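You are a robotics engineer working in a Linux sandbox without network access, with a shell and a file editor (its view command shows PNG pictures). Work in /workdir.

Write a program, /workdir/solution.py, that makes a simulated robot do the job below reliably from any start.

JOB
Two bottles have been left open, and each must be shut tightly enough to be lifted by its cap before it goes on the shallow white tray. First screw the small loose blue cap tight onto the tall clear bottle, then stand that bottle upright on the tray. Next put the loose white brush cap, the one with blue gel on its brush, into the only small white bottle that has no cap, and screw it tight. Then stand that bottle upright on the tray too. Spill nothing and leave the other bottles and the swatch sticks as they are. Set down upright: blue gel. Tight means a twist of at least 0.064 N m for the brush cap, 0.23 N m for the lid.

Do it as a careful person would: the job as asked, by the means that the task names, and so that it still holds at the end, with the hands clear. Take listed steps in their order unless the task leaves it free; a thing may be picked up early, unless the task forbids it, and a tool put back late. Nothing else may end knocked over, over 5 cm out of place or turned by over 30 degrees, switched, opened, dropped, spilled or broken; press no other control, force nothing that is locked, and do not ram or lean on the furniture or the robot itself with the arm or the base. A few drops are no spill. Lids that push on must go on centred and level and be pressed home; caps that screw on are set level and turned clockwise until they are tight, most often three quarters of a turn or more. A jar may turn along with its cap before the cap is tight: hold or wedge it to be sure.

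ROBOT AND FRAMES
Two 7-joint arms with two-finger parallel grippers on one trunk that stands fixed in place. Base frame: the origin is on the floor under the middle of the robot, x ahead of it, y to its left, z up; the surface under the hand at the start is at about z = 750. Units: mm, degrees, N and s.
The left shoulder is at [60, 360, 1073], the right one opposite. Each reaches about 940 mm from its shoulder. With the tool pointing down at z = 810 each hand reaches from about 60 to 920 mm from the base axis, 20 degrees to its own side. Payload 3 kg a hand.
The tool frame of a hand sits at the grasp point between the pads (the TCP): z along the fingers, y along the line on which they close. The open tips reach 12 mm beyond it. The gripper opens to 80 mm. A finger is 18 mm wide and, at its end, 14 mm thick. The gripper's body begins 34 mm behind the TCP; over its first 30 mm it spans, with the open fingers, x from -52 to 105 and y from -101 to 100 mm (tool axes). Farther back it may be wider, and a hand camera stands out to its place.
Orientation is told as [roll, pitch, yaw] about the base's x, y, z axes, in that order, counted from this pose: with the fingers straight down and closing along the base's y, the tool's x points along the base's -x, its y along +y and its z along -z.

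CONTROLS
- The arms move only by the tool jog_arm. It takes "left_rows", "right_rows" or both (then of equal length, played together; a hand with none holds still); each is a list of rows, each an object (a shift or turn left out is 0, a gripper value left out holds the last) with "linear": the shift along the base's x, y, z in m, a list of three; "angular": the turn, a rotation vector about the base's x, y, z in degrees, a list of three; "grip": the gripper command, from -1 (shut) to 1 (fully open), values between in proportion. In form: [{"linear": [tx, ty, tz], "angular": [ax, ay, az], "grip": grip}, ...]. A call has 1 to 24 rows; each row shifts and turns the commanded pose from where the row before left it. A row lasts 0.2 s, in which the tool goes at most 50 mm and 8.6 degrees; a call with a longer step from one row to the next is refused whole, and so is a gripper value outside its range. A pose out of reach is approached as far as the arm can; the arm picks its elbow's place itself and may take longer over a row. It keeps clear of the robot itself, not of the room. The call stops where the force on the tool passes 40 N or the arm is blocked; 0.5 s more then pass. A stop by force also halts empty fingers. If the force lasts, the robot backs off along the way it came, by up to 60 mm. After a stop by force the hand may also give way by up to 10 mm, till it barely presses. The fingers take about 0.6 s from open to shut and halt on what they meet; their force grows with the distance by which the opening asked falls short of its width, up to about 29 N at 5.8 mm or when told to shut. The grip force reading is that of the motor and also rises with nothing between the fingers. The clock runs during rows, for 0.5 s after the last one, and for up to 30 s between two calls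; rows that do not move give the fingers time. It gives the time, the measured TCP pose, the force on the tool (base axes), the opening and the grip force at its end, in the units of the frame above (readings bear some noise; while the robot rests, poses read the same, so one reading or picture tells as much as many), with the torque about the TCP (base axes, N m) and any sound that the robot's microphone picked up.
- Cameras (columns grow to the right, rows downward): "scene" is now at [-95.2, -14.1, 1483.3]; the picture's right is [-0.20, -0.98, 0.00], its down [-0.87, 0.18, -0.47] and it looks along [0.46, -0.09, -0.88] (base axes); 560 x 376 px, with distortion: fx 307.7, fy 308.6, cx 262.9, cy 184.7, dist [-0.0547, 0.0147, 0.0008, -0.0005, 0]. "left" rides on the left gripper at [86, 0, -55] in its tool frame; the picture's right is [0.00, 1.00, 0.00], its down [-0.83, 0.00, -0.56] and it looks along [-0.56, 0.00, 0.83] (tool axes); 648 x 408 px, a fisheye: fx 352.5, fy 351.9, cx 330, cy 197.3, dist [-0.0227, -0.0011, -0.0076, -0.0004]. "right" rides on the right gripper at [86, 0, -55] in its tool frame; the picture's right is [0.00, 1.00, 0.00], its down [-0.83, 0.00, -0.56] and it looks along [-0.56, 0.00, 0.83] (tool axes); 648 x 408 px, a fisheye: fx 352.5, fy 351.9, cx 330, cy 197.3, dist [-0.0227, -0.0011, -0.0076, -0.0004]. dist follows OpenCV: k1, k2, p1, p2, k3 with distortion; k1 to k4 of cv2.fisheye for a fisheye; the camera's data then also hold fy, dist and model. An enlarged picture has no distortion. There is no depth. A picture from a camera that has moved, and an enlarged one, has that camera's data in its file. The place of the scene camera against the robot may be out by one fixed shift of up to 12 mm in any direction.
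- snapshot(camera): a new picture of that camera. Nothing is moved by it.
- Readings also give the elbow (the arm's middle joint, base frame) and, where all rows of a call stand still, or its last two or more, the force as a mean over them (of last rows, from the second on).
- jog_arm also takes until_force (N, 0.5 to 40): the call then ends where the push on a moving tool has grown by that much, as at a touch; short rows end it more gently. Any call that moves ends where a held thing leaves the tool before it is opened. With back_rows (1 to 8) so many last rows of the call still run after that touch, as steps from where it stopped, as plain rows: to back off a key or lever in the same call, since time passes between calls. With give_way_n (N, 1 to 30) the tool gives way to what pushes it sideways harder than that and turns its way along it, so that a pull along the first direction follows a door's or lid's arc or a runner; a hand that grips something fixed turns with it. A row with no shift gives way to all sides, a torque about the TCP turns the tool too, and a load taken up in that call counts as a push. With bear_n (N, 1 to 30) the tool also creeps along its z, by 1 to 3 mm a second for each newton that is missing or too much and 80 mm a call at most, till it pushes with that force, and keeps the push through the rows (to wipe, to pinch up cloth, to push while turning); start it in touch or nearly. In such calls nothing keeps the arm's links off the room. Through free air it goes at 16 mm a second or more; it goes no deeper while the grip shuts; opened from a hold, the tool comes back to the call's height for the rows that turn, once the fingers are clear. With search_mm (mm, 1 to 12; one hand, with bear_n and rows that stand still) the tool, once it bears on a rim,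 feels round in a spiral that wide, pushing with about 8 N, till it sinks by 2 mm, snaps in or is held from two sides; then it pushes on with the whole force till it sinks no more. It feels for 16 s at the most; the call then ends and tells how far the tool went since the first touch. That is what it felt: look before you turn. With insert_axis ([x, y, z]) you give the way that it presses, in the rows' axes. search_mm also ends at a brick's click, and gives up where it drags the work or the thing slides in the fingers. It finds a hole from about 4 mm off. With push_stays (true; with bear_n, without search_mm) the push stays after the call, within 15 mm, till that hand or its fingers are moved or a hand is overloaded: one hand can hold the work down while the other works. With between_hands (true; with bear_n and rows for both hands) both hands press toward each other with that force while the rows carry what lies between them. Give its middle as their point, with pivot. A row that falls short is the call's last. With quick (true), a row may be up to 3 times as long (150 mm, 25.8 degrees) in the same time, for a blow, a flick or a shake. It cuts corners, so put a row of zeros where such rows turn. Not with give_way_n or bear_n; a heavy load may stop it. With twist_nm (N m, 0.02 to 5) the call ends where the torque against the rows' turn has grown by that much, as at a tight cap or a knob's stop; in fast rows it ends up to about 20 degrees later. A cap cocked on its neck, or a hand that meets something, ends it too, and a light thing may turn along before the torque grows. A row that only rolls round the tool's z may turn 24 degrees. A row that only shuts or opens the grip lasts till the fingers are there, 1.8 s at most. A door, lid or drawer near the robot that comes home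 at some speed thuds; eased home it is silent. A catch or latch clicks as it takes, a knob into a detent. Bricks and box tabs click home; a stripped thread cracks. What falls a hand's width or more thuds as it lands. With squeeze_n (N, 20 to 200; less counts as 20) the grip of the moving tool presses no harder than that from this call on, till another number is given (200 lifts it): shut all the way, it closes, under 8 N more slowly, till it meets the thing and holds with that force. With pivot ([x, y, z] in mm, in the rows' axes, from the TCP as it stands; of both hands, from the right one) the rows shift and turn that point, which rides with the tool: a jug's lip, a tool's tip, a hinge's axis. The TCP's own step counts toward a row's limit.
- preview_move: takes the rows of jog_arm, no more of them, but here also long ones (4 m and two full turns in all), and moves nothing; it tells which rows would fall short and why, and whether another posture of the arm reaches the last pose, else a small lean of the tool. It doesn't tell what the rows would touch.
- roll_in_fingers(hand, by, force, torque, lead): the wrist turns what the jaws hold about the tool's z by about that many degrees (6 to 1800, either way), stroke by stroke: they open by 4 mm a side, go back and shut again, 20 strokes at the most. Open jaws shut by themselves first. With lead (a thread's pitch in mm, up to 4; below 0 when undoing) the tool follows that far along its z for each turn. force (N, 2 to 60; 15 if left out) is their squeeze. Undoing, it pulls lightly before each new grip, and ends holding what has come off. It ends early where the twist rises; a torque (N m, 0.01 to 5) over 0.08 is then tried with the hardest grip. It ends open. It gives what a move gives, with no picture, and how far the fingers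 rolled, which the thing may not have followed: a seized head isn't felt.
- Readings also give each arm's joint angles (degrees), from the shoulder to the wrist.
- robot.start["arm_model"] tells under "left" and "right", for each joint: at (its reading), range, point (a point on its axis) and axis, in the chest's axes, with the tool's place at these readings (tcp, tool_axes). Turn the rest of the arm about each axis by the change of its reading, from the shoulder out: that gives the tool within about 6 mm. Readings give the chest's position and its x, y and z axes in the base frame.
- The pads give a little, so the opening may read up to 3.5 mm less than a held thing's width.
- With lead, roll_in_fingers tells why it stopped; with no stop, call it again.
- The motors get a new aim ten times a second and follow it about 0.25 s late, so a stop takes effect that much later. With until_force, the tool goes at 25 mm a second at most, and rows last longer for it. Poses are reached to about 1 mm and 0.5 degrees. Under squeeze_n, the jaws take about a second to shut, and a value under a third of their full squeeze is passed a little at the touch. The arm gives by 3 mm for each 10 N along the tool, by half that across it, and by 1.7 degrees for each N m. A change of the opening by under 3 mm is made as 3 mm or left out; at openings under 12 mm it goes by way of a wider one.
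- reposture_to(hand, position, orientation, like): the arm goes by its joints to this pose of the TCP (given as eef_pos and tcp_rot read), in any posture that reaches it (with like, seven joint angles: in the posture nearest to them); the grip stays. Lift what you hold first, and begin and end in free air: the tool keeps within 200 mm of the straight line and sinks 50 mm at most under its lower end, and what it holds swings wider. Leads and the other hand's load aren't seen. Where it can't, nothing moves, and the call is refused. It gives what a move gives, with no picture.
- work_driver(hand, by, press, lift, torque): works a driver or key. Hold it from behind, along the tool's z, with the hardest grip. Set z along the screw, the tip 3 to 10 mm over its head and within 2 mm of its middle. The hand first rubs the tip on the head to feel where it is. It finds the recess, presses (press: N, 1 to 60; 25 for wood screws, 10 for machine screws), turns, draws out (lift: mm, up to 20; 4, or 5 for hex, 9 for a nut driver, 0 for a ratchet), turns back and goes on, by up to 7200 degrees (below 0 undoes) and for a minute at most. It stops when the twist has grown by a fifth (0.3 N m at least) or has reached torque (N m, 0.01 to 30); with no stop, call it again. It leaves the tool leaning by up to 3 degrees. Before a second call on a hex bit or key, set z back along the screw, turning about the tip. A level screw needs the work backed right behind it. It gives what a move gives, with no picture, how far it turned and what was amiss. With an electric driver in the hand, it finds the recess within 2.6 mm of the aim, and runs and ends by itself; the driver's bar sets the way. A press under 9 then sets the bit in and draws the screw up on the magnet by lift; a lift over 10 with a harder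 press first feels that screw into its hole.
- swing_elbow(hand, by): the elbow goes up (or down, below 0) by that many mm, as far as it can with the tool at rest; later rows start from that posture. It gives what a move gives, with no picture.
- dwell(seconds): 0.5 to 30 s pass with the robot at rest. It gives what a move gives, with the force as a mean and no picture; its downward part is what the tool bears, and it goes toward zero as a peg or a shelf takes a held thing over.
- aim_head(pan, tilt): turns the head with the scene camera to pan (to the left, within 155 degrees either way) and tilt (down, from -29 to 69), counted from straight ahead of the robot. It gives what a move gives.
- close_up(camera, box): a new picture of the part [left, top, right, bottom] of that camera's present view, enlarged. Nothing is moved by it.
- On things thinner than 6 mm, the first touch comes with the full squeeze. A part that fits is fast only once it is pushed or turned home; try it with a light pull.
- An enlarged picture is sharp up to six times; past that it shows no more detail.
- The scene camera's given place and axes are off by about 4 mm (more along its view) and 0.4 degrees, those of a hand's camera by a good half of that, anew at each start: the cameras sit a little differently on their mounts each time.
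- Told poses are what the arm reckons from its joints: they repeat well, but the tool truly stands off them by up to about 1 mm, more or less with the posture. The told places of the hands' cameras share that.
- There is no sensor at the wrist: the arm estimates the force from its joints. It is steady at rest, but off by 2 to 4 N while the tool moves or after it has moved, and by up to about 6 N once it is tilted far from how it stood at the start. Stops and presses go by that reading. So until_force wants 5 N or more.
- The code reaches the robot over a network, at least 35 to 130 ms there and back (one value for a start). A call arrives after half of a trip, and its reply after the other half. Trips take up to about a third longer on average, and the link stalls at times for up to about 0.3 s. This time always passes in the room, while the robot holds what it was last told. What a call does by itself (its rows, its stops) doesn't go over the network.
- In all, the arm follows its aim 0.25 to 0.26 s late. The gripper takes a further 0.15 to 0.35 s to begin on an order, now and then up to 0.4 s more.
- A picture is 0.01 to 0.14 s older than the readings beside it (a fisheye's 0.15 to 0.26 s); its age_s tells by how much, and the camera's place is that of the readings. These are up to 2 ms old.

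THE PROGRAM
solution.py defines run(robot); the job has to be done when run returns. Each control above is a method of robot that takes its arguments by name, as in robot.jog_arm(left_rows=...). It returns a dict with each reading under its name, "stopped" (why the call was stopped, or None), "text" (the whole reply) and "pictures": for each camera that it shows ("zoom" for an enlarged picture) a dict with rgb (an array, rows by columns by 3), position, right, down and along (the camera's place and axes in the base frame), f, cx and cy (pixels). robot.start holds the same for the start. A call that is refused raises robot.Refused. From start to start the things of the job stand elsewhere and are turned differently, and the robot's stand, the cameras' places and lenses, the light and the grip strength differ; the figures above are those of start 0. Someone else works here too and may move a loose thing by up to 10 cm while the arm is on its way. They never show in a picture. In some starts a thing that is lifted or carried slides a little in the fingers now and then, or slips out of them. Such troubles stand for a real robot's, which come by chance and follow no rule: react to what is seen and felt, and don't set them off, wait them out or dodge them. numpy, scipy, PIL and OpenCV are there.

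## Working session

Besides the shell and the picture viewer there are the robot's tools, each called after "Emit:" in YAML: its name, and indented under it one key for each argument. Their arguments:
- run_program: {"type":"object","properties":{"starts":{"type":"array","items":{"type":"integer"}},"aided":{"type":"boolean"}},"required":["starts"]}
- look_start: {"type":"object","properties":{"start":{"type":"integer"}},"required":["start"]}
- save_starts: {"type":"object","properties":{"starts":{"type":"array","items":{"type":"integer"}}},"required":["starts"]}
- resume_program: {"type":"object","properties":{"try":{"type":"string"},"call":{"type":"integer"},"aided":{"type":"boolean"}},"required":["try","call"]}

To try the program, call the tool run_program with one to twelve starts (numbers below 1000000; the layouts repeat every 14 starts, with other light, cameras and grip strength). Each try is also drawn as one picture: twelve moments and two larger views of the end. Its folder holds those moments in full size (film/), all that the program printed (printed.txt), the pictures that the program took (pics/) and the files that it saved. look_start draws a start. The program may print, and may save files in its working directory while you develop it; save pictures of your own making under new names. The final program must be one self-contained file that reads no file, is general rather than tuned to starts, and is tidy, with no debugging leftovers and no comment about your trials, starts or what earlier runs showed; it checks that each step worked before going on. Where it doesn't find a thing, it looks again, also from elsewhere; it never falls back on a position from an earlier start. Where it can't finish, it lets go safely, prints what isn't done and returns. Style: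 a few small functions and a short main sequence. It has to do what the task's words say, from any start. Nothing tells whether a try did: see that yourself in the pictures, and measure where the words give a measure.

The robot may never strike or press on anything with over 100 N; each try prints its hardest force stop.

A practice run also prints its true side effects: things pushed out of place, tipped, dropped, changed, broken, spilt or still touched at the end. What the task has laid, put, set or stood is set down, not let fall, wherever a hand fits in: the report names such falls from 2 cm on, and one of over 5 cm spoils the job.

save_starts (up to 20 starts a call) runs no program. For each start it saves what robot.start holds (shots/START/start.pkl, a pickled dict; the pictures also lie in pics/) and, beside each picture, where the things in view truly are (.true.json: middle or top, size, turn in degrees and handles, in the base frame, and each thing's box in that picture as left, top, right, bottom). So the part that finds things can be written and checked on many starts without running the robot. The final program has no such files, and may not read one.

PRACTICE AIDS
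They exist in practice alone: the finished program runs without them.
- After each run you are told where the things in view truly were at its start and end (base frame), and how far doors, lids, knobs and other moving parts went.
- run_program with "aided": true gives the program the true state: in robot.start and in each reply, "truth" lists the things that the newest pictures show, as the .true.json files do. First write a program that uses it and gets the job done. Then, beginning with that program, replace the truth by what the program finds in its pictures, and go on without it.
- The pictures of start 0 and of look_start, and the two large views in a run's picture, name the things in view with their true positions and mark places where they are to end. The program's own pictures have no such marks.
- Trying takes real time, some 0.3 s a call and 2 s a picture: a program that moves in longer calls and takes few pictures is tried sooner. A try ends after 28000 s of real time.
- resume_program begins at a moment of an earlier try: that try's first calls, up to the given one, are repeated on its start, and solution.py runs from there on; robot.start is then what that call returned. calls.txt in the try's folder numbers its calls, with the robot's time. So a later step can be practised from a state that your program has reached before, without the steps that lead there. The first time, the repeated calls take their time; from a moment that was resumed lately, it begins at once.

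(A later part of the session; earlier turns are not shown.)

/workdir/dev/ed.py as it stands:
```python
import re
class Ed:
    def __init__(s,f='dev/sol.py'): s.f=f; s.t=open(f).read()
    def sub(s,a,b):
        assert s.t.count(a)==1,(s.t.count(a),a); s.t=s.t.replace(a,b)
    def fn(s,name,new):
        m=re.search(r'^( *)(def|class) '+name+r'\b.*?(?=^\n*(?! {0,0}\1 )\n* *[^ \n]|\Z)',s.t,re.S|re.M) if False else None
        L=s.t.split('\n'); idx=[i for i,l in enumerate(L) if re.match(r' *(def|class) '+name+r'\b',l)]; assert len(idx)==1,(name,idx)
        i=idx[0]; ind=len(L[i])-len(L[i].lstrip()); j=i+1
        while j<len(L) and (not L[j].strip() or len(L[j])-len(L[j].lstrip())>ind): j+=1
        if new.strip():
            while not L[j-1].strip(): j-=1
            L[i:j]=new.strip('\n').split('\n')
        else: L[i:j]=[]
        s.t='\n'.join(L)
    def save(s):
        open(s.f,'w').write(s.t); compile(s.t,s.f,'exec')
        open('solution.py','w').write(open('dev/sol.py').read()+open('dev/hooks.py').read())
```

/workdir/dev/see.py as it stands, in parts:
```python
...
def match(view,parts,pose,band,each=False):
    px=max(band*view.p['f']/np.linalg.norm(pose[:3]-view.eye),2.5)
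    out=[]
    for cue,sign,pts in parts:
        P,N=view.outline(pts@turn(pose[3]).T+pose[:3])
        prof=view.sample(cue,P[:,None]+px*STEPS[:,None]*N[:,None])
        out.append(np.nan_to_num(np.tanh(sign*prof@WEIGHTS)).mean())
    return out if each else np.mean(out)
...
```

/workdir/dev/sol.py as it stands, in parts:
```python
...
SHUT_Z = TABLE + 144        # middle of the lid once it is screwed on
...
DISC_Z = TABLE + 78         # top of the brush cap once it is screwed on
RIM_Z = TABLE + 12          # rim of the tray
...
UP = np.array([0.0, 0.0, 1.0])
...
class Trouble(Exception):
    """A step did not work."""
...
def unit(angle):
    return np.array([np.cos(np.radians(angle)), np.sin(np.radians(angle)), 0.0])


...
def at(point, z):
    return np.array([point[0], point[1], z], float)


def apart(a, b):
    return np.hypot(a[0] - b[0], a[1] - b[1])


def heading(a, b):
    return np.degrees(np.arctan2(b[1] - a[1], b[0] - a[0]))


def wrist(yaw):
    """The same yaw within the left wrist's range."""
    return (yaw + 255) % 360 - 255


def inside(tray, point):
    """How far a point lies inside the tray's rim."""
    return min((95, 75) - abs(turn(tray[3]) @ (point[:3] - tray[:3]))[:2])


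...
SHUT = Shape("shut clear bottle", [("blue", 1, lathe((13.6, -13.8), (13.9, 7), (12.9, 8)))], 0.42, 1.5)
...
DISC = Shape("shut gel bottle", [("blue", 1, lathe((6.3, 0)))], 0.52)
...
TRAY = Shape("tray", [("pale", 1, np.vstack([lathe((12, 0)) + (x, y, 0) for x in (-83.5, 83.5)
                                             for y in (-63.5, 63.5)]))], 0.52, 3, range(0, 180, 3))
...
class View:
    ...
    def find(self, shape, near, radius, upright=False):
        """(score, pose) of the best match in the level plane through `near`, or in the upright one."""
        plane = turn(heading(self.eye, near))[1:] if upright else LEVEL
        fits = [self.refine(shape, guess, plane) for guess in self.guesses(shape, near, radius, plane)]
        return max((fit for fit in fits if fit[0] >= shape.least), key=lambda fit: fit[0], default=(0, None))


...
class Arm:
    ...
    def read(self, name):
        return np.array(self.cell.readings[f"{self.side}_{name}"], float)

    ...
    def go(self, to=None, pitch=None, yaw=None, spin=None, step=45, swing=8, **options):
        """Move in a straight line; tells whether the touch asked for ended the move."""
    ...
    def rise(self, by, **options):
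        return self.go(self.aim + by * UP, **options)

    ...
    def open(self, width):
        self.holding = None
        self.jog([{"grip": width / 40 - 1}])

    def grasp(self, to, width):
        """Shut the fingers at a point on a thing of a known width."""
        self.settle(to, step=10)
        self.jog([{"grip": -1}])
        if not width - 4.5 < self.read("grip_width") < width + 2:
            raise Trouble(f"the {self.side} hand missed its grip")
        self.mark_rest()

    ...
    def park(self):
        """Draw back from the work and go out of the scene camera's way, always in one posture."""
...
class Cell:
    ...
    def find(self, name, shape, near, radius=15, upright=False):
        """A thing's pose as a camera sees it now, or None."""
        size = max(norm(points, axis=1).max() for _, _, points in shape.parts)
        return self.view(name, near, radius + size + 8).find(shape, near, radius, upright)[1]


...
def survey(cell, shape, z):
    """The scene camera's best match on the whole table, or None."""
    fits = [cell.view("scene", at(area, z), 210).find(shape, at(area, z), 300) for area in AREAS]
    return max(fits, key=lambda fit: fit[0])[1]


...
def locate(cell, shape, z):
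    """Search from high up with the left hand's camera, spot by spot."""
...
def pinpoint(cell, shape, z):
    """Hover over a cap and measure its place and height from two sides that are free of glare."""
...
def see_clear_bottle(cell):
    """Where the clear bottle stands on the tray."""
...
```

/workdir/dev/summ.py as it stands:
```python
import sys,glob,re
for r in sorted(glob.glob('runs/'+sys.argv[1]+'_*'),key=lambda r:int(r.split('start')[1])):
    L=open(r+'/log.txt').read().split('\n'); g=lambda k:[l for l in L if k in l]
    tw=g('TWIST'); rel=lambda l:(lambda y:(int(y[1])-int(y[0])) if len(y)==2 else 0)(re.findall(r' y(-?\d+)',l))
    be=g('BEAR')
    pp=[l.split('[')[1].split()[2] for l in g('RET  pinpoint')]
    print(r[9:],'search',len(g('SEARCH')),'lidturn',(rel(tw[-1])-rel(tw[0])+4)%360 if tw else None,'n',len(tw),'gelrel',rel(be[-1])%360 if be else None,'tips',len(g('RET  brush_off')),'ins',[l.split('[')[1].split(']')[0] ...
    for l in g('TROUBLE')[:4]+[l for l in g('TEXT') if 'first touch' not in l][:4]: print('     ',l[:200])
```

```bash
cd /workdir; python3 dev/summ.py 042 | grep -v "TEXT.*held thing" | cut -c1-170; echo; python3 - <<'E'
import glob,re,collections
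S=collections.defaultdict(list); lean=[]; cz=collections.defaultdict(list)
for r in glob.glob('/workdir/runs/042_*')+glob.glob('/workdir/runs/035_*'):
    for l in open(r+'/log.txt'):
        m=re.match(r'\d+ [\d.]+ (SEE |MISS) (\S+) (.*?) (-?\d\.\d\d) (\[.*?\]|None)',l)
        if m:
            k=(m[2].split('/')[-1],m[3]); S[k].append(float(m[4]))
            if '042' in r and m[3]=='brush tip': lean.append(float(m[5].strip('[]').split()[3]))
            if k[0]=='carry': cz[m[3]].append(float(m[5].strip('[]').split()[2]))
for k,v in sorted(S.items()): v=sorted(v); print(k,len(v),v[:3],v[len(v)//2])
print('lean',min(lean),max(lean)); print({k:(min(v),max(v)) for k,v in cz.items()})
E
for s in 145 154; do grep -A3 "TROUBLE" runs/042_start$s/log.txt | grep -v "survey\|TEXT" | cut -c1-150; grep "RET  pinpoint\|TOUCH place_cl\|carry shut clear" runs/042_start$s/log.txt | head -12 | cut -c1-130; done
```

```text
start143 search 1 lidturn 270 n 68 gelrel 149 tips 6 ins ['835.5', '817.0'] z 893.3 897.6 832.4 830.7 829.1 828.8 828.7 828.3 828.2 831.5 miss 0
start144 search 1 lidturn 270 n 69 gelrel 149 tips 7 ins ['835.9', '824.2'] z 893.6 897.9 832.6 830.5 828.9 828.4 828.3 828.4 828.7 831.3 miss 0
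start145 search 1 lidturn 272 n 72 gelrel 149 tips 5 ins ['838.2', '818.5'] z 893.8 893.9 897.9 832.5 830.6 828.8 828.6 828.5 828.6 829. 831.2 miss 4
      81 89.1 TROUBLE put_lid_on/pick_lid a thing slipped out of the fingers
      284 310.7 TROUBLE place_clear_bottle/carry a thing slipped out of the fingers
start146 search 0 lidturn 271 n 68 gelrel 151 tips 5 ins ['831.6', '813.5'] z 893.5 897.6 832.4 830.1 828.2 828.1 827.8 827.6 828.7 831.3 miss 0
start147 search 1 lidturn 271 n 70 gelrel 149 tips 4 ins ['833.3', '821.4'] z 893.8 897.8 832.3 830.9 828.8 828.7 828.7 828.7 828.7 831.4 miss 0
start148 search 1 lidturn 267 n 67 gelrel 152 tips 4 ins ['834.5', '816.9'] z 893.8 897.5 832.5 830.5 828.7 828.5 828.3 828.3 828.4 831.3 miss 0
start149 search 1 lidturn 270 n 68 gelrel 150 tips 5 ins ['834.2', '815.5'] z 893.9 897.7 832.7 830.8 829.2 828.8 828.9 828.7 828.6 831.5 miss 0
start150 search 1 lidturn 270 n 69 gelrel 149 tips 7 ins ['832.9', '814.4'] z 893.5 897.5 832.4 830.3 828.5 828.6 828.4 828.4 828.5 831.3 miss 0
start151 search 1 lidturn 271 n 68 gelrel 150 tips 5 ins ['833.5', '814.6'] z 893.3 897.6 832.3 830.4 828.5 828.7 828.3 828.4 828.5 831.3 miss 0
start152 search 0 lidturn 263 n 69 gelrel 149 tips 5 ins ['834.3', '816.3'] z 893.8 898. 832.4 830.6 828.6 828.6 828.8 828.8 828.9 831.4 miss 0
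start153 search 0 lidturn 269 n 68 gelrel 149 tips 4 ins ['834.2', '816.1'] z 893.6 897.7 832.5 830.6 828.6 828.6 828.4 828.8 828.5 831.3 miss 0
start154 search 0 lidturn 271 n 68 gelrel 150 tips 5 ins ['834.4', '816.6'] z 893.5 893.5 897.6 832.4 830.6 828.5 828.7 828.7 828.4 828.5 831.3 miss 0
      205 214.2 TROUBLE place_clear_bottle/carry a thing slipped out of the fingers

('brush_offset', 'brush stem') 153 [0.23, 0.24, 0.27] 0.6
('brush_offset', 'brush tip') 172 [0.3, 0.3, 0.31] 0.48
('brush_offset', 'open gel bottle') 325 [0.09, 0.43, 0.44] 0.52
('calibrate', 'open clear bottle') 25 [0.48, 0.48, 0.51] 0.57
('carry', 'shut clear bottle') 48 [0.61, 0.61, 0.61] 0.64
('carry', 'shut gel bottle') 115 [0.66, 0.71, 0.75] 0.76
('hold_bottle', 'open clear bottle') 100 [0.48, 0.48, 0.48] 0.57
('hover', 'blue lid') 25 [0.75, 0.75, 0.75] 0.76
('hover', 'brush cap') 25 [0.56, 0.69, 0.69] 0.7
('hover', 'open clear bottle') 25 [0.36, 0.36, 0.38] 0.44
('hover', 'open gel bottle') 25 [0.73, 0.73, 0.73] 0.73
('locate', 'blue lid') 50 [0.68, 0.68, 0.68] 0.72
('locate', 'brush cap') 52 [0.0, 0.2, 0.25] 0.61
('locate', 'open clear bottle') 48 [0.4, 0.42, 0.42] 0.47
('locate', 'open gel bottle') 48 [0.55, 0.58, 0.59] 0.73
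('locate', 'shut clear bottle') 2 [0.68, 0.71] 0.71
('regrasp_lid', 'shut clear bottle') 24 [0.7, 0.71, 0.72] 0.74
('seat_lid', 'open clear bottle') 24 [0.49, 0.52, 0.52] 0.57
('seated', 'blue lid') 48 [0.43, 0.45, 0.47] 0.55
('see_clear_bottle', 'shut clear bottle') 24 [0.67, 0.67, 0.67] 0.7
('sights', 'open clear bottle') 100 [0.32, 0.33, 0.34] 0.5
('sights', 'shut clear bottle') 104 [0.0, 0.0, 0.0] 0.72
('sights', 'shut gel bottle') 380 [0.74, 0.74, 0.74] 0.76
('survey', 'blue lid') 39 [0.42, 0.42, 0.43] 0.69
('survey', 'open clear bottle') 75 [0.41, 0.45, 0.46] 0.5
('survey', 'open gel bottle') 57 [0.45, 0.46, 0.46] 0.61
('survey', 'tray') 165 [0.53, 0.53, 0.53] 0.8
lean -2.0 2.3
{'shut clear bottle': (913.4, 915.9), 'shut gel bottle': (832.8, 850.8)}
81 89.1 TROUBLE put_lid_on/pick_lid a thing slipped out of the fingers
95 108.7 SEE  put_lid_on/calibrate/hover open clear bottle 0.44 [416.9  34.9 881.    0. ] | bottle [419.0, 34.0, 824.0] y-54 t0
98 110.8 SEE  put_lid_on/calibrate/sights open clear bottle 0.43 [417.3  34.9 881.    0. ] | bottle [419.0, 34.0, 824.0] y-54 t0
101 113.3 SEE  put_lid_on/calibrate/sights open clear bottle 0.58 [416.9  34.8 881.    0. ] | bottle [419.0, 34.0, 824.0] y-54 t0
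--
284 310.7 TROUBLE place_clear_bottle/carry a thing slipped out of the fingers
308 338.3 MISS place_clear_bottle/pinpoint/sights shut clear bottle 0.00 None | lid [398.0, -14.0, 893.0] y138 t0
276 300.9 RET  pinpoint [415.3  35.4 893.8   0. ] 
283 308.3 SEE  place_clear_bottle/carry shut clear bottle 0.65 [414.1  35.4 914.7   0. ] | lid [416.0, 34.0, 915.0] y138 t1
332 366.9 RET  pinpoint [396.3 -13.6 893.9   0. ] 
341 375.4 SEE  place_clear_bottle/carry shut clear bottle 0.65 [395.3 -13.2 914.9   0. ] | lid [397.0, -14.0, 915.0] y138 t1
343 377.5 SEE  place_clear_bottle/carry shut clear bottle 0.64 [379.1 -64.4 914.4   0. ] | lid [380.0, -65.0, 914.0] y138 t1
345 379.8 SEE  place_clear_bottle/carry shut clear bottle 0.64 [ 362.2 -114.1  914.3    0. ] | lid [364.0, -115.0, 914.0] y138 t1
347 384.2 TOUCH place_clear_bottle True [347.4, -163.9, 901.2] [-0.1, 0.0, -0.7] | lid [348.0, -165.0, 898.0] y138 t1
355 392.2 RET  pinpoint [ 346.7 -163.   897.9    0. ] 
433 500.2 RET  pinpoint [650.7 261.7 832.5   0. ] 
452 528.7 RET  pinpoint [649.9 261.7 830.6   0. ] 
471 557.5 RET  pinpoint [649.3 261.3 828.8   0. ] 
487 579.4 RET  pinpoint [651.4 260.3 828.6   0. ] 
205 214.2 TROUBLE place_clear_bottle/carry a thing slipped out of the fingers
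229 241.6 SEE  place_clear_bottle/pinpoint/sights shut clear bottle 0.71 [362.5  68.2 893.5   0. ] | lid [361.0, 69.0, 893.0] y157 t0
196 204.7 RET  pinpoint [378.7  73.2 893.5   0. ] 
204 212.2 SEE  place_clear_bottle/carry shut clear bottle 0.66 [378.9  74.1 915.    0. ] | lid [378.0, 74.0, 915.0] y153 t0
232 244.9 RET  pinpoint [362.7  68.3 893.5   0. ] 
238 251.4 SEE  place_clear_bottle/carry shut clear bottle 0.66 [363.5  68.1 914.    0. ] | lid [362.0, 69.0, 914.0] y157 t1
240 253.6 SEE  place_clear_bottle/carry shut clear bottle 0.65 [352.2  11.8 914.5   0. ] | lid [351.0, 12.0, 915.0] y157 t1
242 258.0 TOUCH place_clear_bottle True [339.9, -46.2, 900.6] [2.6, 0.7, 1.8] | lid [339.0, -45.0, 898.0] y157 t1
250 266.1 RET  pinpoint [339.3 -45.2 897.6   0. ] 
325 371.1 RET  pinpoint [704.3 262.2 832.4   0. ] 
343 399.1 RET  pinpoint [707.6 262.  830.6   0. ] 
362 427.0 RET  pinpoint [706.1 260.9 828.5   0. ] 
380 450.4 RET  pinpoint [708.  260.2 828.7   0. ] 
392 468.2 RET  pinpoint [708.3 260.9 828.7   0. ] 
```

```bash
cd /workdir; cat dev/moved.py; python3 dev/moved.py 035 042 | cut -c1-200 | head -30; grep -A8 "TROUBLE" runs/035_start139/log.txt | grep "brush cap" | cut -c1-170
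```

```text
import sys,glob,json,numpy as np
for r in sorted(sum([glob.glob('runs/'+a+'_*') for a in sys.argv[1:]],[]),key=lambda r:int(r.split('start')[1])):
    M=json.load(open(r+'/meta.json')); L=open(r+'/log.txt').read().split('\n')
    first=lambda k:min([int(l.split()[0]) for l in L if 'GRIP' in l and k in l]+[9999])
    lim=dict(lid=first('pick_lid'),bottle=first('hold_bottle'),tray=9999,gel=first('tighten_brush'),brush=first('pick_brush'))
    out=[]
    for k,n in lim.items():
        P=[(m['n'],m['tag'],m['T'][k]['centre'],m['T'][k]['yaw']) for m in M if k in m['T'] and m['n']<n]
        for a,b in zip(P,P[1:]):
            if np.linalg.norm(np.subtract(a[2],b[2]))>6: out.append((k,a,b))
    print(r[5:],out[:3])
035_start131 [('tray', (472, 'place_gel_bottle/pinpoint/sights', [394.0, -168.0, 756.0], -11.0), (488, 'place_gel_bottle/pinpoint/sights', [352.0, -218.0, 756.0], -39.0)), ('tray', (522, 'place_gel_bo
035_start132 []
035_start133 []
035_start134 []
035_start135 [('tray', (448, 'place_gel_bottle/pinpoint/sights', [387.0, -210.0, 756.0], 100.0), (466, 'place_gel_bottle/pinpoint/sights', [380.0, -270.0, 756.0], 102.0))]
035_start136 []
035_start137 []
035_start138 []
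035_start139 []
035_start140 []
035_start141 []
035_start142 []
042_start143 []
042_start144 []
042_start145 []
042_start146 []
042_start147 []
042_start148 []
042_start149 []
042_start150 []
042_start151 []
042_start152 []
042_start153 []
042_start154 []
288 345.6 MISS locate brush cap 0.20 [650.3 253.3 760.5  65.2] | brush [649.0, 254.0, 760.0] y-25 t91
292 353.8 MISS locate brush cap 0.00 [269.6  93.4 760.5 289.5] | brush [649.0, 254.0, 760.0] y-25 t91
296 362.1 SEE  locate brush cap 0.25 [650.  253.3 760.5  65.3] | brush [649.0, 254.0, 760.0] y-25 t91
297 362.1 SEE  locate brush cap 0.61 [650.1 253.1 760.5  64.8] | brush [649.0, 254.0, 760.0] y-25 t91
302 375.2 SEE  pick_brush/hover brush cap 0.56 [649.9 253.3 760.5  64.9] | brush [649.0, 254.0, 760.0] y-25 t91
```

```bash
cd /workdir; python3 - <<'E'
import glob,re,numpy as np
for r in sorted(glob.glob('runs/042_*')):
    L=open(r+'/log.txt').read().split('\n')
    B=[l for l in L if ' BEAR ' in l]; T=[l.split() for l in L if ' TWIST ' in l]
    tw=np.array([(float(t[5])-float(t[6]))/2 for t in T])
    rel=lambda l:(lambda y:(int(y[1])-int(y[0]))%360)(re.findall(r' y(-?\d+)',l))
    print(r[-3:],'lid twist %.2f'%(tw[-5:-1].mean()-np.median(tw)),'| brush moment',[float(l.split(']')[2].split()[0]) for l in B],'rel',[rel(l) for l in B])
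E
grep " BEAR " runs/042_start150/log.txt | cut -c1-170
```

```text
143 lid twist 0.31 | brush moment [0.09, 0.05, -0.03, -0.05, -0.14, 0.0, 0.04] rel [101, 226, 351, 108, 134, 149, 149]
144 lid twist 0.33 | brush moment [0.2, 0.13, 0.08, 0.18, 0.06, 0.38, 0.15] rel [104, 232, 358, 123, 137, 149, 149]
145 lid twist 0.32 | brush moment [-0.1, 0.09, -0.14, 0.0, -0.14, -0.1, 0.02] rel [107, 235, 13, 133, 135, 149, 149]
146 lid twist 0.33 | brush moment [0.01, 0.03, -0.07, 0.01, 0.04, 0.07, 0.01] rel [107, 234, 13, 133, 137, 150, 151]
147 lid twist 0.31 | brush moment [0.09, 0.09, 0.15, 0.08, 0.09, 0.14, 0.15] rel [106, 227, 7, 132, 137, 149, 149]
148 lid twist 0.31 | brush moment [0.15, -0.02, -0.1, -0.01, 0.0, 0.12, 0.2] rel [105, 232, 8, 126, 141, 152, 152]
149 lid twist 0.31 | brush moment [-0.03, 0.12, -0.02, 0.01, 0.02, 0.09, 0.1] rel [108, 235, 13, 131, 136, 149, 150]
150 lid twist 0.32 | brush moment [0.1, 0.11, -0.09, 0.16, 0.09, -0.1, 0.21] rel [107, 231, 7, 131, 138, 149, 149]
151 lid twist 0.33 | brush moment [-0.15, -0.15, -0.2, 0.03, -0.17, 0.07, -0.01] rel [108, 235, 13, 133, 140, 149, 150]
152 lid twist 0.33 | brush moment [-0.17, -0.1, -0.04, -0.04, -0.05, 0.0, 0.19] rel [98, 225, 1, 124, 134, 149, 149]
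153 lid twist 0.32 | brush moment [-0.01, -0.1, -0.09, -0.03, 0.01, -0.05, 0.17] rel [108, 236, 14, 133, 135, 149, 149]
154 lid twist 0.34 | brush moment [-0.21, -0.29, -0.28, 0.03, 0.02, -0.23, 0.05] rel [105, 232, 10, 131, 134, 149, 150]
332 403.1 BEAR 8 [655.1, 260.7, 818.4] [-3.2, -1.1, 9.7] 0.1 | brush [655.0, 262.0, 796.0] y-114 t0 | gel [655.0, 262.0, 777.0] y-7 t0
333 408.1 BEAR 8 [656.2, 261.9, 817.3] [0.7, 0.7, 7.3] 0.11 | brush [657.0, 261.0, 795.0] y117 t0 | gel [657.0, 261.0, 777.0] y-12 t0
346 428.1 BEAR 8 [657.7, 261.2, 818.4] [0.4, 0.0, 7.8] -0.09 | brush [658.0, 261.0, 795.0] y-24 t1 | gel [658.0, 261.0, 777.0] y-17 t1
347 433.1 BEAR 8 [656.1, 261.2, 817.4] [2.0, -0.4, 7.6] 0.16 | brush [657.0, 261.0, 794.0] y-153 t0 | gel [657.0, 261.0, 777.0] y-22 t0
363 455.0 BEAR 8 [654.5, 261.6, 819.8] [-0.9, -0.8, 6.3] 0.09 | brush [654.0, 262.0, 793.0] y87 t0 | gel [654.0, 262.0, 777.0] y-135 t0
376 473.9 BEAR 15 [655.7, 262.3, 819.6] [-0.5, -0.3, 13.7] -0.1 | brush [655.0, 262.0, 793.0] y-3 t0 | gel [655.0, 262.0, 777.0] y146 t0
388 492.3 BEAR 28 [659.3, 259.0, 819.4] [-1.5, -2.0, 27.6] 0.21 | brush [659.0, 259.0, 793.0] y-92 t0 | gel [659.0, 259.0, 777.0] y57 t0
```

```bash
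cd /workdir; cp dev/sol.py dev/sol_042.py; python3 - <<'E'
import sys;sys.path.insert(0,'dev')
from ed import Ed
e=Ed()
e.sub('0.22, 0.6, range(-18, 19, 6))','0.18, 0.6, range(-18, 19, 6))')
e.sub('(1.9, 9)))], 0.2, 0.6)','(1.9, 9)))], 0.12, 0.6)')
e.fn('find_tray','''
def find_tray(cell):
    cell.left.park()
    tray = survey(cell, TRAY, RIM_Z)
    cell.places[TRAY.name] = locate(cell, TRAY, RIM_Z) if tray is None else tray
    return cell.places[TRAY.name]
''')
e.fn('carry','''
def along(tray, toward):
    """The tray's long axis, pointing the given way."""
    return unit(tray[3]) * np.sign(unit(tray[3]) @ toward[:3])


def take_by_cap(cell, shape, z, yaw, grip, width):
    cell.left.open(width + 20)
    cap = pinpoint(cell, shape, z)
    cell.left.go(yaw=yaw, swing=20)
    cell.left.grasp(cap[:3] + grip * UP, width)


def carry(cell, shape, z, route):
    """Carry a bottle just high enough for the tray's rim, making up for any slide in the fingers."""
    left = cell.left
    left.rise(21, step=8)
    for point in route:
        for leg in np.linspace(left.aim, point, int(apart(left.aim, point) / 70) + 2)[1:]:
            cap = cell.find("left", shape._replace(least=0.3), at(left.position, z + 14), upright=True)
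            if cap is not None and cap[2] < z + 18:
                left.rise(z + 21 - cap[2], step=8)
            left.go(at(leg, left.aim[2]), step=12)
''')
e.fn('stand_on_tray','''
def set_down(cell, shape, z, radius):
    """Lower the bottle till it touches, let go, and see that it stands on the tray."""
    left = cell.left
    if not left.rise(-30, step=3, until_force=6):
        raise Trouble(f"the {shape.name} did not come along with its cap")
    left.open(left.read("grip_width") + 25)
    cell.places[shape.name] = np.r_[at(left.aim, z + 4), 0]
    cap = pinpoint(cell, shape, z + 4)
    if abs(cap[2] - z - 3.5) > 3 or inside(find_tray(cell), cap) < radius:
        raise Trouble(f"the {shape.name} does not stand on the tray")
''')
e.fn('place_clear_bottle','''
def place_clear_bottle(cell):
    tray = find_tray(cell)
    take_by_cap(cell, SHUT, SHUT_Z, yaw=-60, grip=3, width=28)
    carry(cell, SHUT, SHUT_Z, [tray[:3] + 45 * along(tray, (-0.5, -1, 0))])
    set_down(cell, SHUT, SHUT_Z, radius=28)
''')
e.fn('place_gel_bottle','''
def place_gel_bottle(cell):
    """Draw it out in front of the other bottles and bring it to the tray's free end."""
    tray = find_tray(cell)
    way = along(tray, see_clear_bottle(cell) - tray)
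    spot = tray[:3] - 54 * way
    take_by_cap(cell, DISC, DISC_Z, yaw=wrist(heading((0, 0), way)), grip=-8, width=18.5)
    start = cell.left.aim
    front = start - (np.clip(start[0] - tray[0] - 100, 0, 100), 0, 0)
    lead = 150 * unit(heading(spot, front))
    detour = [front, spot + lead - way * max(lead @ way + 10, 0)] if inside(tray, start) < -100 else []
    carry(cell, DISC, DISC_Z, detour + [spot])
    set_down(cell, DISC, DISC_Z, radius=17)
''')
e.save()
E
cp dev/sol.py solution.py; python3 -m pyflakes solution.py 2>&1 | head; awk 'length>120' solution.py | wc -l; wc -l solution.py; grep -n "open(\"\|open('\|truth\|import " solution.py
```

```text
python3.13: No module named pyflakes
0
806 solution.py
7:import time
8:from collections import namedtuple
9:from itertools import islice
11:import cv2
12:import numpy as np
13:from numpy.linalg import norm
14:from scipy.optimize import minimize
15:from scipy.spatial.transform import Rotation
```

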